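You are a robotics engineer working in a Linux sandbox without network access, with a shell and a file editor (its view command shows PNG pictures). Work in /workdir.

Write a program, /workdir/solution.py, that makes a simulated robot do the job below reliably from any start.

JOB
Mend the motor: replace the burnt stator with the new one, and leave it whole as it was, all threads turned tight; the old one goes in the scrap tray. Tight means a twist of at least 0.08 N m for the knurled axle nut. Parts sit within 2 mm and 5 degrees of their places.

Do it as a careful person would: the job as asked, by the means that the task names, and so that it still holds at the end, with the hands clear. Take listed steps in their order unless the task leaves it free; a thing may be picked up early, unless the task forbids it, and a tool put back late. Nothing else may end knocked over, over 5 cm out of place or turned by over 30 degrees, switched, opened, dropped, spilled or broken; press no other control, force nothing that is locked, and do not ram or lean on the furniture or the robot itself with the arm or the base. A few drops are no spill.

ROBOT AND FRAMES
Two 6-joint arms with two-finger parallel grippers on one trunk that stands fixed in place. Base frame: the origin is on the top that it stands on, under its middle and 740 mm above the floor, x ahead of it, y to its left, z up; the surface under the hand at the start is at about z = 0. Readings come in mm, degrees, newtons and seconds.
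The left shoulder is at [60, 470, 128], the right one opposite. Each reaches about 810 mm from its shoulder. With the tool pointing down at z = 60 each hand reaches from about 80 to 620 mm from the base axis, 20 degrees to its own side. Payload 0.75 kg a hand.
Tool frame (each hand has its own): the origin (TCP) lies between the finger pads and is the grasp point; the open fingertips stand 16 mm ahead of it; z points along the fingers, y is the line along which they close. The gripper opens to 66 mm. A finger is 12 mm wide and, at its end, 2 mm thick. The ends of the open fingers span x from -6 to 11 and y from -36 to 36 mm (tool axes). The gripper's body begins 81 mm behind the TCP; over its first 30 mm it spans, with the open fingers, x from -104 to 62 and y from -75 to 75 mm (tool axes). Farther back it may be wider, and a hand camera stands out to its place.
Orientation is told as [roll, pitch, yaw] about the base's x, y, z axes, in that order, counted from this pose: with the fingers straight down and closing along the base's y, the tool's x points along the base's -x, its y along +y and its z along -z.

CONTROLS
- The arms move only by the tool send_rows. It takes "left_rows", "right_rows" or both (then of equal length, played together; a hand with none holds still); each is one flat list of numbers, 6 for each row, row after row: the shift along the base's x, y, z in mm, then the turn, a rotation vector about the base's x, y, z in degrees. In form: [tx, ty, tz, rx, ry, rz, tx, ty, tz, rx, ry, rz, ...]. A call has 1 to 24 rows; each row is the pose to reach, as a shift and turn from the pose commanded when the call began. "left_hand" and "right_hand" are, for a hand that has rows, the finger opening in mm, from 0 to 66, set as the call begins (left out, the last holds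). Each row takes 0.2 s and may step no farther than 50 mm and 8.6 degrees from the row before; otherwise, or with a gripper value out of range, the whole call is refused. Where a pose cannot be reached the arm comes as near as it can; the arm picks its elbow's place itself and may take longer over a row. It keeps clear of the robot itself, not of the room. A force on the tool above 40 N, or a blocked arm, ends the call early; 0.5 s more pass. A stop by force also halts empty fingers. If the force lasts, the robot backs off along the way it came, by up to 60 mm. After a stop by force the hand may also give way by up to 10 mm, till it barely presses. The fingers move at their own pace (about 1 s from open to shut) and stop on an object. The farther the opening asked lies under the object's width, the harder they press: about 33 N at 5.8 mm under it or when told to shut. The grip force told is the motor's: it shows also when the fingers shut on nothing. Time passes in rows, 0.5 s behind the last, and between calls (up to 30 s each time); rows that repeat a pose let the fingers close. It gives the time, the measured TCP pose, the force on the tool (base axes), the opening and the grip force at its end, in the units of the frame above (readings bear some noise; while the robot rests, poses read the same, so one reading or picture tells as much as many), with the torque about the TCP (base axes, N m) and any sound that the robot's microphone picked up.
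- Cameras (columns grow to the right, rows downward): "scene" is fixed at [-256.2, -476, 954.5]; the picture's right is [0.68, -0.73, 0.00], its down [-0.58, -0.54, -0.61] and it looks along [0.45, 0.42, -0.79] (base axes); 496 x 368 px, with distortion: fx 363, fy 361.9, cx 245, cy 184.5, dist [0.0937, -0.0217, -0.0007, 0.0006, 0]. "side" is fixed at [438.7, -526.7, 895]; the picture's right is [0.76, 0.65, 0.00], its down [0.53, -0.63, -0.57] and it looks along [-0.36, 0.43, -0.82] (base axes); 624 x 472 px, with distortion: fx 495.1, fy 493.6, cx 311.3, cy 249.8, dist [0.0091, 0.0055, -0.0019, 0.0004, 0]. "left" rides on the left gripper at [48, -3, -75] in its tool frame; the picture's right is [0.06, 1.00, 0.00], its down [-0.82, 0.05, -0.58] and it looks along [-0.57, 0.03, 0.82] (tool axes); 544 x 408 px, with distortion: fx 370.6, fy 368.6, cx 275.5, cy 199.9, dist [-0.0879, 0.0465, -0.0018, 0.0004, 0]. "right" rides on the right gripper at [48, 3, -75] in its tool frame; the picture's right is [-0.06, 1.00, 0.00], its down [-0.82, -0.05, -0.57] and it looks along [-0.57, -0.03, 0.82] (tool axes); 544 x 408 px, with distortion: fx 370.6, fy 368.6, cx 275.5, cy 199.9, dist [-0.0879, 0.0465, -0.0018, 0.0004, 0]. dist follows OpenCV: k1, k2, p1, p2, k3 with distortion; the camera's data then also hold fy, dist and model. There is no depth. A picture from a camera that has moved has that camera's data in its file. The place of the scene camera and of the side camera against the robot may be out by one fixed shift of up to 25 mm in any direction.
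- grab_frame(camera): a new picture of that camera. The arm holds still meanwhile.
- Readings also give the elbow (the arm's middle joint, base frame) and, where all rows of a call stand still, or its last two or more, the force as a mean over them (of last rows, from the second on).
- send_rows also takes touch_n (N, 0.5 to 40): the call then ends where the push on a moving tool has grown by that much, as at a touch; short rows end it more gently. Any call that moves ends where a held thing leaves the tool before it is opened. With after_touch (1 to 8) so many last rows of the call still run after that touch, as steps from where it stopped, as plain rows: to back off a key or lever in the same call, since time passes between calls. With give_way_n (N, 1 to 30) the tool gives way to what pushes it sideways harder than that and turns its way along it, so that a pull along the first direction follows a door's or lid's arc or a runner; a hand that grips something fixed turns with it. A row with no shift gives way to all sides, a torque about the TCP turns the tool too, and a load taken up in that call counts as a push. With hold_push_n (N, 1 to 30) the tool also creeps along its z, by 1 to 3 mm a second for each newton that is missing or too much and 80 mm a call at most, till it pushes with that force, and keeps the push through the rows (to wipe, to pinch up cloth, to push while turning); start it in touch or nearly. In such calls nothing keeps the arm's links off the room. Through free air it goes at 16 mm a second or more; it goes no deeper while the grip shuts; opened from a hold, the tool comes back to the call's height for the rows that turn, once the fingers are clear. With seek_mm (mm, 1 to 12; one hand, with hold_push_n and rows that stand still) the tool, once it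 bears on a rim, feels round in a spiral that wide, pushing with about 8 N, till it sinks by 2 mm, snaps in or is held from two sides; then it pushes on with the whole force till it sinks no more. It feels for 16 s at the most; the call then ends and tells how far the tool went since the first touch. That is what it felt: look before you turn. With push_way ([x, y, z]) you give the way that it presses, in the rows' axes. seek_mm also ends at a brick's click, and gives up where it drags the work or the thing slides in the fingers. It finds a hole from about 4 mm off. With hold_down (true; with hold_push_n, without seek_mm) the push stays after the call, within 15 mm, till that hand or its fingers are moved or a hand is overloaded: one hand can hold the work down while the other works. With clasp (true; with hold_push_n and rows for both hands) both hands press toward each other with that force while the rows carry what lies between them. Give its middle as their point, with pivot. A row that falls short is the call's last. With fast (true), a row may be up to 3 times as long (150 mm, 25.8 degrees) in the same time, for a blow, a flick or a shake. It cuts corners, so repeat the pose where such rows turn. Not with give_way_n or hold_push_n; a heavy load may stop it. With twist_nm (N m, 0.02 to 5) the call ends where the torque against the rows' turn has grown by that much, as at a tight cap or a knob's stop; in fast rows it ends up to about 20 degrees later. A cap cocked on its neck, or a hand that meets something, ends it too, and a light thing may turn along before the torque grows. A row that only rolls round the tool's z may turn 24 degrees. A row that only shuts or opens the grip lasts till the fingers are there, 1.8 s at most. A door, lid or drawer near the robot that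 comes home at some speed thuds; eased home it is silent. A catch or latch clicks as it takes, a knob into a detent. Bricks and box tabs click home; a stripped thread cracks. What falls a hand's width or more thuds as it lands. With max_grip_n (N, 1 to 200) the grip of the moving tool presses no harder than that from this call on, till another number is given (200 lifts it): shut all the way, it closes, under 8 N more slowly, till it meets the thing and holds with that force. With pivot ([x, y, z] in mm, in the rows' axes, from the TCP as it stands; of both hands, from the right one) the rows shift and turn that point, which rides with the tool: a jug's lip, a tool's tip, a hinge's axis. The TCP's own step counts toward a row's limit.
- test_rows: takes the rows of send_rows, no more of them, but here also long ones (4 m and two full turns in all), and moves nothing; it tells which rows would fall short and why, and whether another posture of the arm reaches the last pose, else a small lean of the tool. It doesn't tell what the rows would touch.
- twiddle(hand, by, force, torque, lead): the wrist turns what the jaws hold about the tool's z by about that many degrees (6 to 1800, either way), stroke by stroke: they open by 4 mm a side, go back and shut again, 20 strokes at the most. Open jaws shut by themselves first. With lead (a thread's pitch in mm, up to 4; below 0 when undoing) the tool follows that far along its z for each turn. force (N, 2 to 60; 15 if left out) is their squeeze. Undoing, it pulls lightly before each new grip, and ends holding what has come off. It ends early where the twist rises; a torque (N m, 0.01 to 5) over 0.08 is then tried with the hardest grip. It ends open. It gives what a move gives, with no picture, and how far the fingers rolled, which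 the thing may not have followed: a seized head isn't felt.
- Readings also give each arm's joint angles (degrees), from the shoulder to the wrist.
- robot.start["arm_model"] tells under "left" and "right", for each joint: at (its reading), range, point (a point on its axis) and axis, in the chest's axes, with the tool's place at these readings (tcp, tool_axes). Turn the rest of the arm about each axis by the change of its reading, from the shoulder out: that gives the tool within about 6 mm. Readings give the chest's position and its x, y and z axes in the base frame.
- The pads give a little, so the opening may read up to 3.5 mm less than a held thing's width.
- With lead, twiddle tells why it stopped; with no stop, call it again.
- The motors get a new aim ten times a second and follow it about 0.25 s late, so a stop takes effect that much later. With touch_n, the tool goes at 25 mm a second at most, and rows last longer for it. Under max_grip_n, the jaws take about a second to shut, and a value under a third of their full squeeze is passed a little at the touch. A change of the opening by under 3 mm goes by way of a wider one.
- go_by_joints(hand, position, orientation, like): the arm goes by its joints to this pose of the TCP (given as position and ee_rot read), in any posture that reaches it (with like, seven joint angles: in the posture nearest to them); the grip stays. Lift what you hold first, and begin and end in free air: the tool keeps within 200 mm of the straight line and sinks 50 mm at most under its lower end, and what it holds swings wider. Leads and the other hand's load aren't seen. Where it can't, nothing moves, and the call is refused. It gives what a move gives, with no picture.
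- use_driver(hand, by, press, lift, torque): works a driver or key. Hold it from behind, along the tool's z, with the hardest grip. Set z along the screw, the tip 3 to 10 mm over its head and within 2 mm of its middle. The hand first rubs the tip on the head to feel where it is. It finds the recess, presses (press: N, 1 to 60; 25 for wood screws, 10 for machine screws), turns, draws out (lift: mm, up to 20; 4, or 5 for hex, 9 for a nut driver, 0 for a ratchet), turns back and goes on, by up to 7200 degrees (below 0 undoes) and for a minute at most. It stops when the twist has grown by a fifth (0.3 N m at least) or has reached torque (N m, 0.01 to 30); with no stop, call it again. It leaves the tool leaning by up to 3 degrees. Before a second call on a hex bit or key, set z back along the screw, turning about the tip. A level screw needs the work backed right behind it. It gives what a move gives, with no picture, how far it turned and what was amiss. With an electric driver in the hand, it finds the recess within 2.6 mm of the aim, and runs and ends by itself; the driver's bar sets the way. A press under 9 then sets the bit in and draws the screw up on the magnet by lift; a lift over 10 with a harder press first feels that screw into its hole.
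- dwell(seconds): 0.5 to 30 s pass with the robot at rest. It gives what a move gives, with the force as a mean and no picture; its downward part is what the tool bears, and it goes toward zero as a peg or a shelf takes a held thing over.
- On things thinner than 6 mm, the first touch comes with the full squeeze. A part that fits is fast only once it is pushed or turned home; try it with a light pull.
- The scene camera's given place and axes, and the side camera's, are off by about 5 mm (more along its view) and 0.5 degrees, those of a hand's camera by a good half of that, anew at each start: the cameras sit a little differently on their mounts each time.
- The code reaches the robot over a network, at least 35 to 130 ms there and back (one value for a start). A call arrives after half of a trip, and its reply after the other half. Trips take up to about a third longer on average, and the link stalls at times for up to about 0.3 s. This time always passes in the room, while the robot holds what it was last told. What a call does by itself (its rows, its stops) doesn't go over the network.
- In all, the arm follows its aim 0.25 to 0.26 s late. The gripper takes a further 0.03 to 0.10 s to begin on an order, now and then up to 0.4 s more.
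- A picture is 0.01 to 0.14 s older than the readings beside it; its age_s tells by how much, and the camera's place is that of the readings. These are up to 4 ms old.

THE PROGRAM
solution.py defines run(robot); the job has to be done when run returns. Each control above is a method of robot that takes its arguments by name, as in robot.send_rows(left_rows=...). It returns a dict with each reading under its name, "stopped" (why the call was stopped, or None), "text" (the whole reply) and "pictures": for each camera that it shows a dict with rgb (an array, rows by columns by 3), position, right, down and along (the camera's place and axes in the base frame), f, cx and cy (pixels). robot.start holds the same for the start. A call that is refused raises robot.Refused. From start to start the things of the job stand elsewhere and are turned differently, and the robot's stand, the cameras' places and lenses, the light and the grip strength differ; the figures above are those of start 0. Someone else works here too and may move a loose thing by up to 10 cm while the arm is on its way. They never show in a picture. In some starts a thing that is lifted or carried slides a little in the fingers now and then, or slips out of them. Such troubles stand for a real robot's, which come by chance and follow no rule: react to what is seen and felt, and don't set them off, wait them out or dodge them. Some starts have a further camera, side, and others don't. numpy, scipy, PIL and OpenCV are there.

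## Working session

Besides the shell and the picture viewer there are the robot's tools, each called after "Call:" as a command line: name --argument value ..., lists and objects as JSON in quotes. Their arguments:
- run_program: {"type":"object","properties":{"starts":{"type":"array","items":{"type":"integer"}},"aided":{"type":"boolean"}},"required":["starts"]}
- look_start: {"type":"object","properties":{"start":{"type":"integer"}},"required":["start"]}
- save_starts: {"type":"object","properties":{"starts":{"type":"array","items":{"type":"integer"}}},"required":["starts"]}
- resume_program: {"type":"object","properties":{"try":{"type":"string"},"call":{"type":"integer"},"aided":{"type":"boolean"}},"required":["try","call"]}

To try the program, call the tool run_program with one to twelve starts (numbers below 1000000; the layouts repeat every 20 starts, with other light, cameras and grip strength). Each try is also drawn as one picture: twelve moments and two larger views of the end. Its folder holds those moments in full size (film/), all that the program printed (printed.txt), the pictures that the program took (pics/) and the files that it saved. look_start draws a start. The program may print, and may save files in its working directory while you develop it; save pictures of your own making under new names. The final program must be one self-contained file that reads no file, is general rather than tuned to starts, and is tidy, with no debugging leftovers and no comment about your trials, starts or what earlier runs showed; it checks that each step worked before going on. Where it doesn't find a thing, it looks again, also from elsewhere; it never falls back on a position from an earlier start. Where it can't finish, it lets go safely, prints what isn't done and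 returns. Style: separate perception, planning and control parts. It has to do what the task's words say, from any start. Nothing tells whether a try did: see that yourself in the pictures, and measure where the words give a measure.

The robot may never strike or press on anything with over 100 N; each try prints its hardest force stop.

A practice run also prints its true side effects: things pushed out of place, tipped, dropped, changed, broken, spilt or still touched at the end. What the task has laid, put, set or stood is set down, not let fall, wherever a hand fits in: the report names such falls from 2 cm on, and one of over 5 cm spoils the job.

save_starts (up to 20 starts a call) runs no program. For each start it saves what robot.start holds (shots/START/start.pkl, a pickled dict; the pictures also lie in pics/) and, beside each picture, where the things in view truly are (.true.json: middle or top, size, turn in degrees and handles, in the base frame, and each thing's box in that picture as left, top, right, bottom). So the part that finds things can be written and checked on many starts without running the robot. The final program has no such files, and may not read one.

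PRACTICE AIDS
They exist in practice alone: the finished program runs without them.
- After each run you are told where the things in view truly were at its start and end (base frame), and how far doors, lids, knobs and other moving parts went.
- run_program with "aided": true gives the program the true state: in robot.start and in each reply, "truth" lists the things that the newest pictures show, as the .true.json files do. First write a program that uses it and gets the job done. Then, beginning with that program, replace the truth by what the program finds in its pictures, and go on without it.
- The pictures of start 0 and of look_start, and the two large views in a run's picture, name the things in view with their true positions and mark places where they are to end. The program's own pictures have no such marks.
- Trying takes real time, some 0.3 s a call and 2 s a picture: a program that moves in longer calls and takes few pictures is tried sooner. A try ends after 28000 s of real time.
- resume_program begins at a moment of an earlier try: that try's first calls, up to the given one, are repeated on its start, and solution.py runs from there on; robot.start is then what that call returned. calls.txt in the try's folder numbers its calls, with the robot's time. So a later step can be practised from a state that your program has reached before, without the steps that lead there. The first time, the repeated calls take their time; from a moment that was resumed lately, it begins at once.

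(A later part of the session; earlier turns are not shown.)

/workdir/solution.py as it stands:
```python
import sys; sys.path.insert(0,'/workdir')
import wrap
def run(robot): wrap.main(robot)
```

```bash
cd /workdir && cat lib.py | sed -n 520,1080p
```

```text
        points = [skin[np.argmax(view.project(pose.apply(skin)) @ ways.T, 0)]]
        normals, tinted = [ways], [np.full(len(ways), self.plain)]
        lines = [(around * r + UP * z, np.cross(UP, around), around * (way or 1), way != 0)
                 for r, z, way in self.rings]
        if self.blade is not None:
            clear = np.abs(points[0][:, 1]) > 0.7 * self.radius
            points, normals, tinted = [points[0][clear]], [ways[clear]], [tinted[0][clear]]
            lines += [line + (False,) for line in self.blade_lines()]
        for where, along, outward, tint in lines:
            points.append(where)
            normals.append(line_normals(view, pose.apply(where), along @ pose.R.T, outward @ pose.R.T)[1])
            tinted.append(np.full(len(where), tint))
        return np.concatenate(points), np.concatenate(normals), np.concatenate(tinted)

    def blade_lines(self):
        reach = np.r_[np.arange(11, 50, 1.5), np.arange(50, 108, 4)]
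        for column in (1, 3):
            line = np.c_[reach, np.interp(reach, *self.blade.T[[0, column]]), np.interp(reach, *self.blade.T[[0, column + 1]])]
            for flip in ([1, 1, 1], [-1, -1, 1]):
                yield line * flip, unit(np.gradient(line, axis=0)) * flip, np.sign(line * [0, 1, 0]) * flip

    def judge(self, tinted):
        def direction(inner, outer):
            change = outer - inner
            shape = (-1,) + (1,) * (change.ndim - 2)
            good = np.where(tinted.reshape(shape), self.colour(inner) & ~self.colour(outer),
                            np.linalg.norm(change, axis=-1) > 9)
            return unit(change) * good[..., None]
        return direction


# A blade's two edges: distance from the hub's axis, then side and height of each.
BLADE = np.array([[10, 4.4, 7.9, -5.1, 2.1], [20, 6.3, 8.5, -7.7, 1.7], [30, 9.4, 8.5, -10.8, 1.5],
                  [40, 11.1, 8.5, -12.4, 1.4], [55, 11.1, 7.7, -11.1, 2.2], [70, 9.9, 7.0, -8.9, 2.9],
                  [85, 7.9, 6.3, -6.6, 3.6], [100, 5.4, 5.7, -4.7, 4.0], [110, 2.9, 5.3, -3.3, 4.4]])

AXLE_TIP = 119.0
DOME = 21.5                  # the height of the grey top of the nut
BURNT = Part("burnt stator", is_soot, 66.0, 88, 7, [(15, 1), (15, 17), (14, 18.5)], plain=True, sure=0.25)
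STATOR = Part("new stator", is_copper, 66.0, 88, 7, [(14.8, 1), (15, 17)],
              [(14.4, 17.3, 1), (8.6, 17.3, -1), (6.6, 17.7, 0)], sure=0.34)
BELL = Part("bell", is_purple, 66.4, 98, 9, [(18.45, 0), (18.45, 21.2), (17.7, 23.2)], [(7.9, 26, -1), (2.7, 26, 0)])
PROPELLER = Part("propeller", is_pale, 92.3, AXLE_TIP, 4, [(7.9, 0), (7.9, 10)], [(7.9, 10, 0), (2.7, 10, 0)],
                 blade=BLADE)
BEARING = Part("thrust bearing", is_red, 102.3, AXLE_TIP, 2, [(8.7, 0.3), (8.7, 7.3), (8, 8)], [(6, 8, -1)], plain=True)
NUT = Part("axle nut", is_not_mat, 110.6, AXLE_TIP, 3.2,
           [(8.7, 0), (8.7, 12), (7.9, 14), (7.8, 16), (6.7, 19), (5, 22), (3, 24), (0.5, 25)], sure=0.56)


def best_shift(view, part, pose, reach):
    """The shift of the part's picture, up to reach pixels, that puts most of its edges on edges."""
    points, normals, tinted = part.edges(view, pose)
    steps = np.arange(-reach, reach + 0.1, 1.5)
    shifts = np.stack(np.meshgrid(steps, steps), -1).reshape(-1, 2)
    pixels = view.project(pose.apply(points))[:, None] + shifts
    inner, outer = (view.colours(pixels + normals[:, None] * k) for k in (-2, 2))
    strength = np.minimum(((outer - inner) * part.judge(tinted)(inner, outer)).sum(-1) / 30, 1)
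    return shifts[np.argmax((strength * view.shows(pixels)).sum(0))]


def fit_part(view, part, guess, spread, search=6.0):
    """Fit a part's pose to its edges in a view, from a guess up to search mm off.

    spread is how far each of the pose's six numbers may stray.
    Returns the pose, the share of its visible edges that were found, and their count.
    """
    spread = np.maximum(np.array(spread, float), 1e-3)
    middle = guess.apply(UP * part.height / 2)
    shift = best_shift(view, part, guess, search * view.scale(middle))
    pixel, J = jacobian(lambda step: view.project(middle + step), np.zeros(3))
    x = np.r_[spread[:3] * np.linalg.pinv(J * spread[:3]).dot(shift), 0, 0, 0]
    centre = Pose(UP * part.height / 2)

    def pose_at(step):
        return (guess @ centre).nudged(step) @ centre.inverse()

    for reach in (6, 4, 3, 2):
        pose = pose_at(x)
        points, normals, tinted = part.edges(view, pose)
        pixels = view.project(pose.apply(points))
        found, edges = find_edges(view, pixels, normals, reach, part.judge(tinted), gap=2)
        if found.sum() < 12:
            return guess, 0.0, 0

        def residuals(step):
            return ((view.project(pose_at(step).apply(points)) - edges) * normals).sum(1)[found]
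        x, _, r = robust_fit(residuals, x, prior_of(*spread), max(reach / 2.2, 1.0), 1.0)
    good = np.count_nonzero(np.abs(r) < 1.0)
    return pose_at(x), good / max(np.count_nonzero(view.shows(pixels, 6)), 1), good


def fit_seated(view, part, stand, z, yaw):
    """A part that sits on the axle at about the height z, or None."""
    pose, share, count = fit_part(view, part, upright(stand.p + UP * z, yaw),
                                  [3, 3, 0, 0, 0, 10 * (part is PROPELLER)], search=4)
    return pose if share > part.sure and count >= 25 else None


def circle(radius, count=24):
    return np.array([heading(a) * radius for a in np.arange(count) * 360 / count])


def find_domes(view, z):
    """The places on the level z where a view shows the nut's dome with mat all around it.

    The nut mirrors the mat, and only the top of its dome is plainly greyer.
    """
    scale = view.scale(view.on_level([[view.width / 2, view.height / 3]], z)[0])
    green = cv2.GaussianBlur(greenness(view.rgb), (0, 0), 2.2 * scale)
    rows, columns = np.nonzero((green == minimum_filter(green, int(12 * scale) + 1)) & (green < 0.11) & ~view.blocked)
    disc = np.concatenate([circle(r, 6 * r) for r in range(1, 8)])
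    for place in view.on_level(np.c_[columns, rows], z) if len(rows) else []:
        pixels = view.project(place + np.r_[circle(13), circle(19)])
        ring = view.colours(pixels)[view.shows(pixels)]
        mat = np.median(greenness(ring)) if len(ring) >= 24 else 0
        if mat < 0.1 or np.mean(greenness(ring) > 0.55 * mat) < 0.97:
            continue
        for _ in range(3):
            weights = np.clip(0.85 - greenness(view.colours(view.project(place + disc))) / mat, 0.001, 0.6)
            place = place + weights @ disc / weights.sum()
        top = view.colours(view.project(place + disc[:36])).mean(0)
        if -0.15 < greenness(top) / mat < 0.4 and top.min() > 0.78 * top.max() and top.mean() > 0.9 * np.median(ring):
            yield place


def fit_standing(view, part, guess, search):
    """A part that stands on the table near a guess, or None."""
    if part is NUT:
        for dome in find_domes(view, guess.p[2] + DOME):
            if np.linalg.norm(dome - UP * DOME - guess.p) < search:
                pose, share, _ = fit_part(view, part, upright(dome - UP * DOME), [2, 2, 0, 0, 0, 0], 1.5)
                return pose if share > part.sure else upright(dome - UP * DOME)
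        return None
    pose, share, count = fit_part(view, part, guess, [6, 6, 0, 0, 0, 6 * (part is PROPELLER)], search)
    return pose if share > part.sure and count >= 25 else None


def fit_held(view, part, tool, hold):
    """A held part's pose in the tool's frame, starting from the last one; None if unclear.

    A pose far from the last one needs a plainer fit, and any pose has to lie between the fingertips.
    """
    for search, spread, margin in ((3, [1.5, 0.3, 1.2, 0.3, 3, 1], 0), (9, [5, 0.3, 5, 0.3, 12, 1], 0.14)):
        pose, share, count = fit_part(view.seen_from(tool), part, hold, spread, search)
        x, _, z = pose.inverse().apply(TIP)
        if share > max(part.sure + margin, 0.4) and count >= 25 and -7 < z < part.waist and abs(x) < part.radius + 3:
            return pose
    return None


def part_shadow(view, part, pose):
    """The pixels that a part covers."""
    mask = np.zeros(view.blocked.shape, np.uint8)
    shapes = [[heading(a) * (part.radius + 1.5) + UP * z for a in range(0, 360, 30) for z in (0, part.height)]]
    if part is PROPELLER:
        shapes += [[[x + dx, y, 5] for dx in (0, 19) for y in (-15, 15)] for x in range(-114, 114, 19)]
    for shape in shapes:
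        cv2.fillConvexPoly(mask, cv2.convexHull(np.round(view.project(pose.apply(shape))).astype(np.int32)), 1)
    return mask > 0


# =============================================================================
# Perception: what lies where on the table
# =============================================================================

CELL = 3.0
TRAY = (120.0, 90.0, 24.0)


def grid(low, high, z=0.0):
    x, y = np.meshgrid(np.arange(low[0], high[0], CELL), np.arange(low[1], high[1], CELL), indexing="ij")
    return np.dstack([x, y, np.full_like(x, z)])


def in_box(points, pose, length, width):
    local = np.abs(pose.inverse().apply(points))
    return (local[..., 0] <= length / 2) & (local[..., 1] <= width / 2)


def patches(view, colour, z):
    """The patches of a colour in a view, as their places on the level z and their areas."""
    mask = (colour(cv2.GaussianBlur(view.rgb, (0, 0), 0.8)) & ~view.blocked).astype(np.uint8)
    mask = cv2.morphologyEx(mask, cv2.MORPH_CLOSE, np.ones((5, 5), np.uint8))
    _, _, stats, centres = cv2.connectedComponentsWithStats(mask)
    large = np.flatnonzero(stats[1:, cv2.CC_STAT_AREA] >= 12) + 1
    places = view.on_level(centres[large], z) if len(large) else []
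    return [(place, stats[k, cv2.CC_STAT_AREA] / view.scale(place) ** 2) for k, place in zip(large, places)]


def find_box(views, colour, size, z, near, reach, margin=3.0):
    """The best place for a box of a colour on the level z, within reach of a point.

    Returns its pose on the table and a score, which is 1 for a whole box seen clear of others.
    """
    extent = np.hypot(*size) / 2 + margin + 12
    points = grid(near - reach - extent, near + reach + extent, z)
    total, count = 0.0, 0.0
    for view in views:
        pixels = view.project(points)
        shown = view.shows(pixels)
        total, count = total + shown * np.where(colour(view.colours(pixels)), 1, -1), count + shown
    evidence = (total / np.maximum(count, 1)).astype(np.float32)
    half = np.ceil(extent / CELL) * CELL
    window = grid((-half, -half), (half + 1, half + 1))
    allowed = np.linalg.norm((points - near)[..., :2], axis=-1) <= reach
    best = None, -1.0
    for yaw in np.arange(0, 180, 3):
        inside, gap, rim = (in_box(window, upright([0, 0, 0], yaw), size[0] + 2 * more, size[1] + 2 * more)
                            for more in (0, margin, margin + 10))
        kernel = (inside / inside.sum() - (rim & ~gap) / (rim & ~gap).sum()) / 2
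        score = np.where(allowed, cv2.filter2D(evidence, -1, kernel, borderType=cv2.BORDER_CONSTANT), -1)
        if score.max() > best[1]:
            best = upright(points.reshape(-1, 3)[score.argmax()] * [1, 1, 0], yaw), float(score.max())
    return best


def find_stand(view):
    """The stand's pose and its score: a plate that lies under the purple bell."""
    found = [find_box([view], is_not_mat, (2 * PLATE[0], 2 * PLATE[1]), 4, place, 35)
             for place, area in patches(view, is_purple, BELL.seat + 18) if 150 < area < 2500]
    return max(found, key=lambda match: match[1], default=(None, 0.0))


def find_tray(views, near, reach):
    return find_box(views, is_red, TRAY[:2], 18, near, reach)


def likely_places(view, part, level=0.0):
    """Places where a view shows a patch of the part's colour and size with mat around it.

    The mat tells the parts from their likenesses on the leaflet.
    """
    least_mat = 0.6 if part is BURNT else 0.35
    for place, area in patches(view, part.colour, level + 0.82 * part.height):
        if 0.2 < area / (np.pi * part.radius ** 2) < 2.6:
            ring = view.project(place + circle(part.radius + 10, 36))
            colours = view.colours(ring)[view.shows(ring)]
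            if len(colours) >= 12 and np.mean(is_mat(colours)) > least_mat:
                yield place * [1, 1, 0] + UP * level


def find_standing(view, part, near):
    """The poses in which a view seems to show a part standing on the table."""
    if part is PROPELLER:
        guess, score = find_box([view], is_pale, (190, 12), 6, near, 350, margin=12)
        guesses = [guess] if score > 0.4 else []
    elif part is NUT:
        guesses = [upright(dome - UP * DOME) for dome in find_domes(view, DOME)]
    else:
        guesses = [upright(place) for place in likely_places(view, part)]
    fits = [fit_standing(view, part, guess, 12 if part is PROPELLER else 5) for guess in guesses]
    return [pose for pose in fits if pose is not None]


class Ground:
    """A map of where the mat is bare."""

    LOW, HIGH = np.array([-150.0, -660.0]), np.array([600.0, 240.0])

    def __init__(self):
        self.points = grid(self.LOW, self.HIGH)
        self.bare = np.zeros(self.points.shape[:2], bool)

    def note(self, view):
        """Take in a view. Only steep rays mark a place as taken, since tall things hide much."""
        pixels = view.project(self.points)
        shown, mat = view.shows(pixels), is_mat(view.colours(pixels))
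        steep = unit(view.pose.p - self.points)[..., 2] > 0.88
        self.bare = np.where(shown & (mat | steep), mat, self.bare)


# =============================================================================
# Planning
# =============================================================================

CARRY = 165.0                # height of the fingertips between places
WORK_YAW = 90.0              # the hand's yaw at the motor, which gives the best view of the stand
NUT_OFFSET = 1.2             # where the nut lies along the tool's x: near the wrist's axis, yet well on the pads
THREAD_STROKES = 12          # half turns that the axle's thread has
TIGHT = 0.08                 # N m
# Places of the hand, each with its yaw, from which its camera sees all that it can reach.
SURVEY = [(330, -470, 315, 80), (220, -350, 315, 100), (60, -290, 315, 90), (70, -170, 300, 80), (250, -200, 300, 100)]


def hand_at(point, yaw, offset=TIP[0]):
    """The tool pointing down with its fingertips at a point, which lies offset along the tool's x."""
    axes = tool_axes(0, 0, yaw)
    return Pose(point - axes @ [offset, 0, TIP_Z], axes)


def hand_yaw(tool):
    return wrap(tool.yaw + 180)


def carrying(hold, place, yaw):
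    """The tool's pose, at about this yaw, that stands a held part upright at a place."""
    axes = tool_axes(0, 0, yaw)
    axis = axes @ hold.R[:, 2]
    axes = turn(unit(np.cross(axis, UP)) * np.degrees(np.arccos(np.clip(axis[2], -1, 1)))) @ axes
    return Pose(place - axes @ hold.p, axes)


def hand_outline(opening):
    """Points on the fingers and points on the gripper's body, in the tool's frame."""
    fingers = [[x, side * min(opening / 2 + 2.6 + 0.42 * s, 75), TIP_Z - s] for side in (-1, 1)
               for s in (0, 12, 25, 45, 70) for x in (TIP_X[0] + 0.21 * s, TIP_X[1] - 0.35 * s)]
    body = [[x, y, -81] for x in np.linspace(-104, 62, 9) for y in np.linspace(-75, 75, 8)]
    camera = [[x, y, -62] for x in (35, 55, 75) for y in (-22, 0, 22)]
    return np.array(fingers), np.array(body + camera)


class Space:
    """How much room there is, at several heights, over each place of the table.

    What is neither bare mat nor a known thing is taken to rise away from the robot, as the leaflet does.
    """

    LEVELS = np.array([0, 9, 27, 42, 75, 95, 125, 155, 200])

    def __init__(self, ground, shoulder, stand, motor, tray, parts, cleared=()):
        """motor lists the parts on the axle; parts and cleared give poses on the table, to avoid or to ignore."""
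        self.shoulder, self.stand, self.points = shoulder, stand, ground.points
        things = [(self.disc(shoulder, 112), 15), (self.disc(shoulder, 70), 300), (self.disc([0, 0], 58), 110),
                  (self.box(upright([-90, 0, 0]), 150, 64), 300),
                  (self.box(stand, 2 * PLATE[0] + 4, 2 * PLATE[1] + 4), 8), (self.box(stand, 150, 70), 40),
                  (self.disc(stand.p, 23), 94), (self.disc(stand.p, 10), 136 if NUT in motor else AXLE_TIP + 2),
                  (self.box(tray, TRAY[0] + 6, TRAY[1] + 6) & ~self.box(tray, TRAY[0] - 16, TRAY[1] - 16), TRAY[2])]
        things += [(self.footprint(part, pose), part.height) for part, pose in parts.items()]
        if PROPELLER in motor:
            things.append((self.footprint(PROPELLER, stand), 103))
        self.tray = self.box(tray, TRAY[0] + 16, TRAY[1] + 16)
        known = np.any([mask for mask, _ in things] + [self.tray]
                       + [self.footprint(part, pose, 8) for part, pose in cleared], 0)
        bare = cv2.morphologyEx(ground.bare.astype(np.uint8), cv2.MORPH_OPEN, np.ones((5, 5), np.uint8)) > 0
        rows = np.arange(len(bare))[:, None]
        last_bare = np.maximum.accumulate(np.where(bare | known, rows, -1), 0)
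        height = np.where(bare | known, 0.0, 5 + 1.4 * CELL * (rows - last_bare) * (last_bare >= 0))
        for mask, top in things:
            height = np.maximum(height, mask * top)
        self.distance = np.array([CELL * cv2.distanceTransform((height <= z).astype(np.uint8), cv2.DIST_L2, 5)
                                  for z in self.LEVELS])

    def disc(self, centre, radius):
        return np.linalg.norm(self.points[..., :2] - centre[:2], axis=-1) <= radius

    def box(self, pose, length, width):
        return in_box(self.points, pose, length, width)

    def footprint(self, part, pose, margin=2):
        if part is PROPELLER:
            return self.box(pose, 228 + 2 * margin, 24 + 2 * margin)
        return self.disc(pose.p, part.radius + margin)

    def cells(self, points):
        index = np.round((points[..., :2] - Ground.LOW) / CELL).astype(int)
        return tuple(np.moveaxis(np.clip(index, 0, np.array(self.tray.shape) - 1), -1, 0))

    def room(self, points):
        """The least distance from a set of points (the last axis but one) to anything as high as they are."""
        level = np.maximum(np.searchsorted(self.LEVELS, points[..., 2] - 3, "right") - 1, 0)
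        return self.distance[(level,) + self.cells(points)].min(-1)

    def hand_score(self, part, places, yaw):
        """How well the hand fits around a part at each place, with this yaw; below 0 it does not."""
        hand = hand_at(UP * part.hold, yaw)
        fingers, body = (self.room(places[:, None] + hand.apply(points)) for points in hand_outline(part.opening))
        away = places - self.shoulder
        wrist = np.abs(wrap(np.degrees(np.arctan2(away[:, 1], away[:, 0])) - yaw))
        score = np.minimum(2.5 * fingers, np.minimum(body, 30)) - 1
        return np.where(wrist < 160, score, -100)

    def best_yaw(self, part, place, yaws=range(-90, 270, 15)):
        """The yaw of the hand, among these, that leaves the most room to grip a part."""
        return max(yaws, key=lambda yaw: self.hand_score(part, place[None], yaw)[0] - 0.03 * abs(yaw - WORK_YAW))

    def parking(self, part):
        """A free place near the stand to set a part down, as its pose with the hand's yaw."""
        reach = np.linalg.norm((self.points - self.shoulder)[..., :2], axis=-1)
        usable = (reach > 190) & (reach < 480) & (self.distance[0] > 15) & ~self.tray
        places = self.points[::3, ::3][usable[::3, ::3]]
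        if not len(places):
            raise Trouble("there is no free place on the table")
        sweep = 114 if part is PROPELLER else 45
        way = self.stand.p + (places[:, None] - self.stand.p) * np.linspace(0.3, 1, 6)[:, None] + UP * (CARRY - 5)
        base = (np.minimum(self.room(way) - sweep, 30) - 0.04 * np.linalg.norm(places - self.stand.p, axis=-1)
                - 0.6 * np.maximum(60 - places[:, 0], 0))    # the table's edge is behind the robot's base
        best = -np.inf, None
        for yaw in range(0, 181, 15):
            line = np.linspace(-106, 106, 15) if part is PROPELLER else np.zeros(1)
            free = self.room(places[:, None] + line[:, None] * heading(yaw)) - max(part.radius, 12)
            score = (base + 1.5 * np.minimum(free, 38) + self.hand_score(part, places, yaw)
                     - 100 * (free < 10) - 0.06 * abs(yaw - WORK_YAW))
            if score.max() > best[0]:
                best = score.max(), upright(places[score.argmax()], yaw)
        return best[1]


# =============================================================================
# Control: one arm
# =============================================================================

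class Arm:
    """Moves the tool to true poses, making up for the joints' friction and sag.

    A joint follows its command only once that lies at the edge of a dead band.
    aim is the command as joint angles, and slack is where in the band each one lies.
    drags holds the upward forces that the friction alone has shown on the way down.
    """

    BAND = np.array([0.3, 2.05, 1.0, 0.15, 0.45, 0.25])
    BIAS = np.array([-0.2, 0.7, -0.45, 0.1, -0.6, 0.0])
    WEIGHT = np.array([0.0, -1.1, 0.5, 0.0, 0.0, 0.0]) / 300

    def __init__(self, robot, side):
        self.robot, self.side = robot, side
        start = robot.start
        chest = Pose(start["chest position"], np.array(start["chest axes"], float).T)
        self.chain = Chain(start["arm_model"][side], chest)
        self.shoulder = self.chain.points[0] * [1, 1, 0]
        self.calibration = Calibration(self.chain)
        self.gain = gain_of(start["pictures"][side])
        self.take(start)
        self.calibration.mount = self.reading.inverse() @ View(start["pictures"][side]).pose
        # The hand starts pointing down, with a command that leans against its sag.
        command = Pose(self.reading.p, tool_axes(*-np.array(start[side + "_ee_rot"])))
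        self.aim = self.chain.inverse(command, self.q)
        self.slack, self.moves_since_stop = np.zeros(6), 0
        self.drags = [5.0]

    def take(self, reply):
        """Take in the readings of a reply."""
        side = self.side
        self.reading = Pose(reply[side + "_position"], tool_axes(*reply[side + "_ee_rot"]))
        coarse = np.array(reply[side + "_joint angles"], float)[Chain.JOINTS]
        fine = self.chain.inverse(self.reading, coarse)
        self.q = coarse if fine is None or np.abs(fine - coarse).max() > 2 else fine
        self.opening = reply[side + "_grip_width"]
        self.force = np.array(reply[side + "_force"], float)
        self.twist = reply[side + "_torque"][2]
        self.stopped = reply.get("stopped")

    @property
    def tool(self):
        return self.calibration.tool(self.q)

    @property
    def tip(self):
        return self.tool.apply(TIP)

    def joints_for(self, goal, near):
        q = self.chain.inverse(goal, near, self.calibration.tool)
        if q is None or np.any(q < self.chain.range[:, 0] + 1) or np.any(q > self.chain.range[:, 1] - 1):
            raise Trouble("a pose is out of reach")
        return q

    def within_reach(self, goal):
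        """The pose, drawn in toward the shoulder if the arm does not reach that far at its height."""
        away = (goal.p - self.shoulder) * [1, 1, 0]
        limit = 590 - 0.26 * goal.p[2] - 0.0006 * goal.p[2] ** 2
        return goal.moved(-unit(away) * max(np.linalg.norm(away) - limit, 0))

    def sag(self, q):
        """How far the middle of each dead band lies from the joint's angle."""
        return self.BIAS - self.WEIGHT * np.degrees(self.chain.solve(q)[1][2])

    def aims_for(self, path, relax):
        """The commands that take the joints along a path, in steps that the robot allows."""
        slack, last, aims = self.slack, self.q, [self.aim]
        for q in path:
            moving = np.abs(q - last) > 0.02
            slack = np.where(moving, np.sign(q - last) * self.BAND / 2, slack * (1 - relax))
            last = np.where(moving, q, last)
            before, aim = aims[-1], q + slack + self.sag(q)
            step = self.chain.forward(before).step_to(self.chain.forward(aim))
            only_rolls = np.abs(aim - before)[:5].max() < 0.01
            count = int(max(np.linalg.norm(step[:3]) / 46, np.linalg.norm(step[3:]) / (23 if only_rolls else 8))) + 1
            aims += [before + (aim - before) * (k + 1) / count for k in range(count)]
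        return aims[1:]

    def play(self, path, opening=None, relax=0.0, touching=False, **options):
        """Take the joints through the angles in path. False if the move was stopped.

        A stop leaves the command in doubt. Shortfalls in free air tell where it truly is.
        """
        aims = self.aims_for(path, relax)
        if opening is not None:
            options[self.side + "_hand"] = float(opening)
        for k in range(0, len(aims), 24):
            command = self.chain.forward(self.aim)
            rows = [command.step_to(self.chain.forward(aim)) for aim in aims[k:k + 24]]
            options[self.side + "_rows"] = [float(x) for x in np.ravel(rows)]
            self.take(self.robot.send_rows(**options))
            self.aim = aims[k:k + 24][-1]
            if self.stopped:
                self.aim, self.moves_since_stop = self.q + 0.8 * self.sag(self.q), 0
                break
        if not (touching or self.stopped):
            self.moves_since_stop += 1
            self.aim = self.aim - np.clip(path[-1] - self.q, -1, 1) * max(0.12, 1 / (self.moves_since_stop + 1.5))
        self.slack = np.clip(self.aim - self.q - self.sag(self.q), -self.BAND / 2, self.BAND / 2)
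        return not self.stopped

    def move(self, goal, stride=20.0, **options):
        """Go straight toward a pose, stride mm a row. False if the move was stopped."""
        start = self.tool
        swing = wrap(bearing_of(goal.p - self.shoulder) - bearing_of(start.p - self.shoulder))
        spin = self.q[5] + swing - wrap(self.q[5] + swing - (goal.yaw - start.yaw))
        rest = start.moved(spin=UP * spin).step_to(goal)
        count = int(max(np.linalg.norm(rest[:3]) / stride, (abs(spin) + np.linalg.norm(rest[3:])) / 6.5)) + 1
        path = [self.q]
        for share in np.arange(1, count + 1) / count:
            path.append(self.joints_for(start.moved(spin=UP * spin * share).nudged(rest * share), path[-1]))
        return self.play(path[1:], **options)

    def creep(self, goal, tolerance, **options):
        """One short move toward a pose, by the fewest joints that will do, sparing the heavy ones."""
        error = self.tool.step_to(goal) / tolerance
        J = self.chain.solve(self.q)[1] / tolerance[:, None]
        best = np.inf, None
        for choice in range(1, 64):
            free = np.array([choice >> i & 1 for i in range(6)], bool)
            step = np.zeros(6)
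            step[free] = np.linalg.lstsq(J[:, free], error, rcond=None)[0]
            reversal = free & (step * self.slack < 0)
            cost = (np.sum((error - J @ step) ** 2) + free @ [0.05, 0.4, 0.3, 0.05, 0.05, 0.02]
                    + reversal @ [0.02, 1.0, 0.2, 0.02, 0.02, 0.0])
            if cost < best[0]:
                best = cost, step
        return self.play([self.q + best[1]], **options)

    def settle(self, goal, across=0.7, along=2.0, lean=1.0, tries=6):
        """Creep up to a pose in free air until it is within the tolerances."""
        tolerance = np.array([across, across, along, lean, lean, 2 * lean])
        if np.abs(self.tool.step_to(goal)).max() > 8:
            self.move(goal, stride=8)
        for _ in range(tries):
            error = self.tool.step_to(goal)
            if np.all(np.abs(error) <= tolerance) or (self.bears and error[2] < 0):
                break
            self.creep(goal, tolerance, relax=0.6)

    @property
    def bears(self):
        """Whether something pushes the tool up harder than the joints' friction does."""
        return self.force[2] > np.median(self.drags) + 6.5

    def glide(self, goal):
        """Come down through free air to just over a pose, in ever shorter moves."""
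        for height in (14, 6):
            if self.tool.p[2] - goal.p[2] > height + 2.5:
                self.move(goal.moved(UP * height), stride=4 + height)
                self.drags.append(np.clip(self.force[2], 4, 15))

    def lower(self, goal, beyond=0.0):
        """Lower the tool in small steps to beyond mm under the goal, or until it bears on something.

        Returns how far above the goal it came to rest.
        """
        tolerance = np.array([0.7, 0.7, 0.8, 1.2, 1.2, 2.0])
        rest, owed = self.tool.p[2] - goal.p[2], 0.0
        for _ in range(int(rest + beyond) + 6):
```

```bash
cd /workdir && cat lib.py | sed -n 1080,1618p
```

```text
        for _ in range(int(rest + beyond) + 6):
            if rest < 1 - beyond:
                break
            going = self.creep(goal.moved(UP * (max(rest - 3, -beyond) - owed)), tolerance, touching=True)
            before, rest = rest, self.tool.p[2] - goal.p[2]
            owed = owed + 2.5 if before - rest < 1 else 0.0
            if not going or self.bears or owed > 8:
                self.ease()
                break
        return rest

    def ease(self, share=0.5):
        """Stop pushing or pulling, and stay."""
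        self.play([self.q], relax=share, touching=True)

    def rise(self, height, stride=6.0):
        """Go straight up till the fingertips are at this height."""
        climb = height - self.tip[2]
        return climb < 1 or self.move(self.tool.moved(UP * climb), stride, touching=True)

    def grip(self, opening):
        """Set the fingers, and wait until they are there."""
        rows = 4 + int(abs(opening - self.opening) / 14)
        self.play([self.q] * rows, opening, relax=0.3, touching=True)

    def roll(self, angle):
        """Turn the hand about its own axis; a positive angle is clockwise from above."""
        count = int(abs(angle) / 21) + 1
        return self.play([self.q + np.eye(6)[5] * angle * (k + 1) / count for k in range(count)], touching=True)

    def look(self):
        """A picture of the hand's camera."""
        picture = self.robot.grab_frame(camera=self.side)["pictures"][self.side]
        view = View(picture, self.gain, self.q, self.opening)
        self.calibration.place(view)
        return view


# =============================================================================
# Control: the job
# =============================================================================

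class Slipped(Trouble):
    """A part is not in the fingers when it should be."""


class Cell:
    """The working arm, and what it has seen of the things around it."""

    def __init__(self, robot):
        self.arm = Arm(robot, "right")
        self.calibration = self.arm.calibration
        self.ground = Ground()
        self.tray = None
        self.motor = [BURNT, BELL, PROPELLER, BEARING, NUT]    # the parts on the axle, from below
        self.loose = {}                                        # the parts on the table, with their poses
        self.held, self.hold = None, None                      # the part in the hand, and its pose there
        self.blade_yaw = None                                  # the propeller's yaw on the axle

    @property
    def stand(self):
        return self.calibration.stand()

    def space(self, without=None):
        others = {part: pose for part, pose in self.loose.items() if part is not without}
        cleared = [(without, self.loose[without])] if without in self.loose else []
        return Space(self.ground, self.arm.shoulder, self.stand, self.motor, self.tray, others, cleared)

    def seated(self, view, part, z=None):
        """The part's pose, if the view shows it on the axle."""
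        return fit_seated(view, part, self.stand, part.seat if z is None else z, self.blade_yaw)

    def look(self, landmark=None):
        """Take a picture and learn from it; landmark is a part that sits on the axle."""
        view = self.arm.look()
        if self.held:
            self.hold = fit_held(view, self.held, self.arm.tool, self.hold) or self.hold
        self.calibration.use_plate(view)
        pose = landmark and self.seated(view, landmark)
        if pose:
            self.calibration.use_axle(view, pose.apply(UP * landmark.height * 0.7))
        if self.held:
            view.blocked |= part_shadow(view, self.held, self.arm.tool @ self.hold)
        self.ground.note(view)
        return view

    def check_hold(self):
        if self.held and abs(self.arm.opening - (2 * self.held.radius - 0.8)) > 2.5:
            raise Slipped(f"the {self.held.name} is not in the fingers")

    def move(self, goal, **options):
        """A move through free air."""
        for _ in range(3):
            arrived = self.arm.move(goal, **options)
            self.check_hold()
            if arrived:
                return
        raise Trouble(f"the arm is held up ({self.arm.stopped})")

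    def travel(self, goal):
        """Go up, across and down to a pose, or as near to it as the arm reaches."""
        arm = self.arm
        if np.abs(arm.tool.step_to(goal)[[0, 1, 5]]).max() > 30:
            if arm.tip[2] < CARRY - 15:
                self.move(arm.within_reach(arm.tool.at_height(CARRY + TIP_Z)))
            self.move(arm.within_reach(goal.at_height(max(CARRY + TIP_Z, goal.p[2]))), stride=25)
        self.move(arm.within_reach(goal))

    def sweep(self, near=None):
        """Look over the table from above with the fingers wide open, first over a given place."""
        self.arm.grip(66)
        first = [] if near is None else [(*(near * [1, 1, 0] + [0, -30, 270]), WORK_YAW)]
        for *place, yaw in first + SURVEY:
            self.travel(pointing_down(place, yaw))
            yield self.arm.look()

    def survey(self):
        """Find the stand, the tray and the new stator, and learn where the hand truly is."""
        calibration = self.calibration
        views = []
        for _ in range(2):
            views += self.sweep()
            mount = fit_mount(views, calibration.mount)
            if mount:
                calibration.mount = mount
            for view in views:
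                calibration.place(view)
            matches = sorted(((*find_stand(view), view) for view in views), key=lambda match: -match[1])
            if mount and matches[0][1] > 0.6:
                break
        else:
            raise Trouble("the motor's stand was not found" if mount else "the fingers were not seen")
        calibration.state[calibration.STAND] = *matches[0][0].p[:2], 90 + wrap(matches[0][0].yaw - 90, 180)
        for *_, view in matches:
            calibration.use_plate(view)
        self.arm.gain = np.median([self.arm.gain * gain_of({"rgb": view.rgb}) for view in views], 0)
        self.study_motor()
        for view in views:
            calibration.place(view)
            self.ground.note(view)
        self.tray, score = find_tray(views, self.stand.p / 2 + self.arm.shoulder / 2, 400)
        if score < 0.5:
            raise Trouble("the scrap tray was not found")
        if not (any(self.spot(view, STATOR) for view in views[::-1]) or self.search(STATOR)):
            raise Trouble("the new stator was not found")

    def study_motor(self):
        """Look at the motor from several sides, which sorts out the errors of the wrist."""
        self.blade_yaw = self.stand.yaw
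        yaws = []
        for back, height, yaw in ((70, 200, 90), (45, 150, 140), (45, 150, 40), (10, 150, 10), (10, 150, 170), (10, 150, 90)):
            self.travel(hand_at(self.stand.p + UP * height - heading(yaw) * back, yaw))
            view = self.look(BELL if height < CARRY else None)
            pose = self.seated(view, PROPELLER)
            if pose:
                yaws.append(self.blade_yaw + wrap(pose.yaw - self.blade_yaw, 180))
                self.blade_yaw = np.median(yaws)
        if not yaws:
            raise Trouble("the propeller was not found on the motor")

    def spot(self, view, part):
        """Note where a part stands, if this view shows it in a place where it can be."""
        for pose in find_standing(view, part, view.pose.p * [1, 1, 0]):
            taken = [other.p for known, other in self.loose.items() if known is not part]
            if (np.linalg.norm(pose.p - self.arm.shoulder) < 640 and np.linalg.norm(pose.p - self.stand.p) > 45
                    and all(np.linalg.norm(pose.p - place) > 18 for place in taken)):
                self.loose[part] = pose
                return True
        return False

    def search(self, part, near=None):
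        """Look for a part around a place, and then all over the table."""
        self.loose.pop(part, None)
        for view in self.sweep(near):
            self.ground.note(view)
            if self.spot(view, part):
                return True
        return False


class Handler(Cell):
    """Picks parts up and puts them down."""

    def close_on(self, part, pose):
        """Grip a part that stands at this pose between the fingers."""
        arm = self.arm
        arm.grip(0)
        self.held = part
        self.hold = arm.tool.inverse() @ pose
        self.hold.p[1] = 0
        self.check_hold()

    def release(self, height):
        """Open the fingers, and go up till their tips are at this height."""
        part, self.held = self.held, None
        self.arm.grip(part.opening)
        self.arm.rise(height)

    def recover(self, part):
        """Find a part that has got away. Unless it is seen on the table, it is felt for on the axle."""
        arm = self.arm
        lost_at, self.held = arm.tip, None
        may_be_back = part not in self.motor and np.linalg.norm((lost_at - self.stand.p)[:2]) < 25
        self.motor = [other for other in self.motor if other is not part]
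        arm.grip(part.opening)
        if may_be_back:
            self.travel(hand_at(self.stand.p + UP * CARRY, WORK_YAW))
            may_be_back = self.seated(self.look(), part, AXLE_TIP - 2.5 if part is NUT else None)
        if may_be_back or not self.search(part, lost_at):
            self.motor.append(part)

    def take_off(self, part):
        """Draw the topmost part off the axle."""
        arm = self.arm
        yaw = self.blade_yaw if part is PROPELLER else WORK_YAW
        arm.grip(part.opening)
        self.travel(hand_at(self.stand.p + UP * (AXLE_TIP + 14), yaw))
        view = self.look(part)
        if part is PROPELLER:
            yaw = (self.seated(view, part) or upright(view.pose.p, yaw)).yaw
        self.move(hand_at(self.stand.p + UP * (part.seat + part.height + 6), yaw), stride=10)
        self.look(part)
        goal = hand_at(self.stand.p + UP * (part.seat + part.hold), yaw)
        arm.glide(goal)
        arm.lower(goal)
        if part is PROPELLER:    # lower down, the fingers would take the bell's hub as well
            arm.settle(goal, across=1.5, along=1.8, lean=1.5)
        self.close_on(part, upright(self.stand.p + UP * part.seat, yaw))
        self.motor.remove(part)
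        self.draw_up(AXLE_TIP + part.hold + 15)

    def draw_up(self, height):
        """Lift what has been gripped, and see that it came along."""
        for _ in range(3):
            self.arm.rise(height, stride=4)
            self.check_hold()
            if self.arm.tip[2] > height - 9:
                self.look()
                return
        raise Trouble(f"the {self.held.name} does not come free")

    def approach(self, part):
        """Bring the open hand over a part on the table; returns the hand's yaw."""
        arm = self.arm
        for _ in range(5):
            pose = self.loose[part]
            yaws = [pose.yaw + k * 180 for k in (-1, 0, 1)] if part is PROPELLER else range(-90, 270, 15)
            yaw = self.space(part).best_yaw(part, pose.p, yaws)
            self.travel(hand_at(pose.p + UP * CARRY - heading(yaw) * 25, yaw))
            arm.grip(part.opening)
            for height, back, search in ((CARRY, 25, 12), (part.height + 45, 8, 8), (part.height + 8, 0, 5)):
                if height < CARRY:
                    self.move(hand_at(pose.p + UP * height - heading(yaw) * back, yaw))
                view = self.look()
                pose = fit_standing(view, part, pose, search)
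                if pose is None:
                    break
                self.loose[part] = pose
                yaw += wrap(pose.yaw - yaw, 180) * (part is PROPELLER)
            else:
                return yaw
            if not (self.spot(view, part) or self.search(part, self.loose[part].p)):
                break
        raise Trouble(f"the {part.name} was not made out")

    def pick_up(self, part):
        """Take a part from the table."""
        yaw = self.approach(part)
        pose = self.loose[part]
        goal = hand_at(pose.p + UP * part.hold, yaw, NUT_OFFSET if part is NUT else TIP[0])
        self.arm.glide(goal)
        if self.arm.lower(goal) > 4:
            raise Slipped(f"the fingers did not get down around the {part.name}")
        self.close_on(part, upright(pose.p, yaw))
        del self.loose[part]
        self.draw_up(part.hold + 30)

    def set_down(self, place, yaw):
        """Stand the held part on a level surface; None if something is in the way, else its pose."""
        arm, part = self.arm, self.held
        self.travel(carrying(self.hold, place + UP * 32, yaw))
        self.look()
        goal = carrying(self.hold, place, yaw)
        arm.glide(goal.moved(UP * 2))
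        self.check_hold()
        height = arm.lower(goal, beyond=14)
        self.check_hold()
        if not -12 < height < 4.5:
            arm.rise(arm.tip[2] + 40)
            return None
        pose = arm.tool @ self.hold
        self.release(place[2] + part.height + 14)
        return upright([*pose.p[:2], place[2]], pose.yaw)

    def park(self):
        """Stand the held part on a free place of the table."""
        part = self.held
        for _ in range(5):
            place = self.plan_parking(part)
            self.travel(carrying(self.hold, place.p + UP * (CARRY - part.hold) - heading(place.yaw) * 30, place.yaw))
            self.look()
            if self.space().room(place.p[None]) < part.radius + 12:
                continue
            pose = self.set_down(place.p, place.yaw)
            if pose:
                self.loose[part] = fit_standing(self.look(), part, pose, 5) or pose
                return
            self.ground.bare &= np.linalg.norm(self.ground.points - place.p, axis=-1) > 25
        raise Trouble(f"the {part.name} could not be set down")

    def plan_parking(self, part):
        """A place for a part that leaves room for the long propeller."""
        kept = dict(self.loose)
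        if PROPELLER in self.motor:
            self.loose[PROPELLER] = self.space().parking(PROPELLER)
        place = self.space().parking(part)
        self.loose = kept
        return place

    def scrap(self):
        """Stand the held part in the tray."""
        part = self.held
        for _ in range(4):
            yaw = self.space().best_yaw(part, self.tray.p + UP * 4)
            self.travel(carrying(self.hold, self.tray.p + UP * 215 - heading(yaw) * 45, yaw))
            tray, score = find_tray([self.look()], self.tray.p, 130)
            if score < 0.3:
                tray, score = find_tray(self.look_around(self.tray.p), self.tray.p, 160)
            moved, self.tray = np.linalg.norm(tray.p - self.tray.p), tray
            if score >= 0.3 and moved < 15 and self.set_down(tray.p + UP * 4, yaw):
                return
        raise Trouble(f"the {part.name} could not be put in the tray")

    def look_around(self, place):
        """Views of a place from above and from three sides."""
        views = []
        for yaw in (40, 90, 140):
            self.travel(hand_at(place + UP * 285 - heading(yaw) * 40, yaw))
            views.append(self.look())
        return views

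    def put_on(self):
        """Slide the held part down the axle to its seat; the fingers stay shut."""
        arm, part = self.arm, self.held
        seat = AXLE_TIP - 2.5 if part is NUT else part.seat
        for miss in [(0, 0), (0, 0), (1.8, 0), (-1.8, 0), (0, 1.8), (0, -1.8), (0, 0), (3, 0), (-3, 0), (0, 3), (0, -3)]:
            def goal(z):
                yaw = WORK_YAW
                if part is PROPELLER:
                    yaw = self.blade_yaw - wrap((arm.tool @ self.hold).yaw - hand_yaw(arm.tool), 180)
                return carrying(self.hold, self.stand.p + [*miss, z], yaw)
            if np.linalg.norm(arm.tool.step_to(goal(0))[:2]) > 30:
                self.travel(goal(CARRY - part.hold))
                self.look()
            self.move(goal(AXLE_TIP + 14), stride=10)
            self.look()
            arm.glide(goal(part.entry))
            arm.settle(goal(part.entry + 4), along=2.5)
            self.check_hold()
            height = arm.lower(goal(seat), beyond=14)
            self.check_hold()
            if -12 < height < (2.5 if part is NUT else 4.5):
                self.motor.append(part)
                return
            arm.rise(arm.tip[2] + 12, stride=4)
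            self.check_hold()
        raise Trouble(f"the {part.name} does not go on the axle")


class Job(Handler):
    """The steps of the repair."""

    def __init__(self, robot):
        super().__init__(robot)
        self.robot = robot
        self.strokes = 0    # half turns by which the nut has been undone
        self.undone = ["take the motor apart", "scrap the burnt stator", "fit the new stator",
                       "put the motor together", "tighten the axle nut"]

    def clear_other_arm(self):
        other = Arm(self.robot, "left")
        if abs(other.tool.p[1]) < 350:
            other.move(pointing_down(other.shoulder + [220, 0, 330], 0))

    def grip_nut(self, yaw, height):
        """Grip the nut on the axle, with the hand's axis near the axle and the fingertips at this height."""
        arm = self.arm
        for _ in range(4):
            arm.grip(NUT.opening - 3)
            if np.linalg.norm((arm.tool.p - self.stand.p)[:2]) > 6 or arm.tip[2] > height + 10:
                arm.rise(142)
                self.travel(hand_at(self.stand.p + UP * 142, WORK_YAW, NUT_OFFSET))
                self.look(NUT)
                arm.glide(hand_at(self.stand.p + UP * (height - 3), WORK_YAW, NUT_OFFSET))
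            goal = hand_at(self.stand.p + UP * height, yaw, NUT_OFFSET)
            arm.roll(wrap(hand_yaw(arm.tool) - 90) + 90 - yaw)
            arm.settle(goal, across=0.9, along=2.0, lean=1.0)
            arm.grip(0)
            if arm.opening < 8:
                raise Slipped("the axle nut is not on the axle")
            if self.holds_nut() and np.all(np.abs((goal.inverse() @ arm.tool).p) < [2.0, 3.0, 3.5]):
                return
        raise Trouble("the fingers get no good hold of the axle nut")

    def holds_nut(self):
        """Whether the fingers are on the nut's knurl."""
        return abs(self.arm.opening - 16.6) < 1.2

    def unscrew(self):
        """Turn the nut, half a turn at a time, until a light pull lifts it off."""
        arm = self.arm
        for _ in range(30):
            self.grip_nut(0, min(114.5 + 0.4 * self.strokes, 119.5))
            start = arm.tool
            arm.roll(-180)
            self.strokes += 1
            if self.strokes < THREAD_STROKES - 3 or not self.holds_nut():
                continue
            height = arm.tip[2]
            arm.rise(height + 6)
            if arm.tip[2] > height + 2.5 and arm.force[2] > -12 and self.holds_nut():
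                arm.rise(arm.tip[2] + 8, stride=4)
            if arm.tip[2] > height + 8 and self.holds_nut():
                self.held, self.hold = NUT, start.inverse() @ upright(self.stand.p + UP * (AXLE_TIP - 2.7))
                self.motor.remove(NUT)
                self.draw_up(145)
                return
            arm.ease(1.0)
        raise Trouble("the axle nut does not come off")

    def screw_on(self):
        """Turn the nut down, at the end in short steps, until the twist shows that it is tight."""
        arm = self.arm
        idle, firm = [], 0
        for stroke in range(2 * THREAD_STROKES):
            self.grip_nut(180, 115.0 + max(3 - stroke, 0))
            start = arm.tool.p
            for step in [180] if stroke < THREAD_STROKES - 5 else [45] * 4:
                arm.roll(step)
                if stroke < THREAD_STROKES - 5:
                    idle.append(arm.twist)
                elif arm.twist > np.median(idle) + 0.07 or np.linalg.norm((arm.tool.p - start)[:2]) > 4:
                    twist = self.tighten() - np.mean(idle)
                    print(f"twist on the axle nut: {twist:.2f} N m")
                    firm += twist > TIGHT / 2
                    if twist > 1.25 * TIGHT or (twist > TIGHT and firm > 1):
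                        return
                    break
            if firm > 3:
                break
        raise Trouble("the axle nut does not get tight")

    def tighten(self):
        """Turn the nut in small steps, which ends with the pads slipping on it; returns the twist read then."""
        self.grip_nut(135, 114.5)
        twists = []
        for _ in range(12):
            self.arm.roll(5)
            twists.append(self.arm.twist)
        return np.mean(twists[4:])

    def persist(self, step, part):
        """Carry out a step with a part, and begin it again if the part gets away."""
        for _ in range(4):
            try:
                return step(part)
            except Slipped as slip:
                print(f"{slip}; looking for it")
                self.recover(part)
        raise Trouble(f"the {part.name} keeps getting away")

    def remove(self, part):
        if part not in self.motor:
            self.pick_up(part)
        elif part is NUT:
            self.unscrew()
        else:
            self.take_off(part)
        if part is BURNT:
            self.scrap()
        else:
            self.park()

    def install(self, part):
        if part in self.motor:
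            self.take_off(part)
        else:
            self.pick_up(part)
        self.put_on()
        self.release(AXLE_TIP + 14)
        if not self.seated(self.look(part), part):
            raise Slipped(f"the {part.name} is not on its seat")

    def fasten(self, part):
        if part not in self.motor:
            self.pick_up(part)
            self.put_on()
            self.held = None
            self.arm.roll(90)
        self.screw_on()

    def done(self):
        self.undone.pop(0)

    def carry_out(self):
        self.clear_other_arm()
        self.survey()
        for part in (NUT, BEARING, PROPELLER, BELL):
            self.persist(self.remove, part)
        self.done()
        self.persist(self.remove, BURNT)
        self.done()
        self.persist(self.install, STATOR)
        self.done()
        for part in (BELL, PROPELLER, BEARING):
            self.persist(self.install, part)
        self.done()
        self.persist(self.fasten, NUT)
        self.done()

    def withdraw(self):
        """Set down what is still held, let go, and take the hand clear."""
        if self.held and self.arm.opening > 5:
            self.park()
        self.held = None
        self.arm.grip(np.clip(self.arm.opening, 32, 66))
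        self.arm.rise(CARRY)
        self.move(hand_at(self.arm.tip * [1, 1, 0] + [0, -80, 230], WORK_YAW))


def run(robot):
    job = Job(robot)
    for step in (job.carry_out, job.withdraw):
        try:
            step()
        except (Trouble, robot.Refused) as trouble:
            print("stopped:", trouble)
    if job.undone:
        print("not done:", "; ".join(job.undone))
```

```bash
cd /workdir && cp lib.py solution.py && ls
```

```text
__pycache__
all11.pkl
ana.py
bak
build.sh
bund.py
bund2.py
calls.py
dbg.py
dev.py
dev_solution.py
e1.py
e2.py
e3.py
ed.py
exp.py
fs.py
jl.py
jm.pkl
jm.py
kin.py
lay.py
lib.py
mont.py
neg.pkl
nutset.pkl
nutset.py
ov.py
pics
plot.py
pr.py
recal.py
runs
sc.py
shots
solution.py
src
start0
sur.pkl
sur.py
sv.py
t1.py
t10.py
t11.py
t12.py
t13.py
t14.py
t15.py
t16.py
t17.py
t18.py
t19.py
t2.py
t20.py
t21.py
t22.py
t23.py
t24.py
t25.py
t26.py
t27.py
t28.py
t29.py
t3.py
t30.py
t31.py
t4.py
t5.py
t6.py
t7.py
t8.py
t9.py
trb.py
trk.py
v
wrap.py
```

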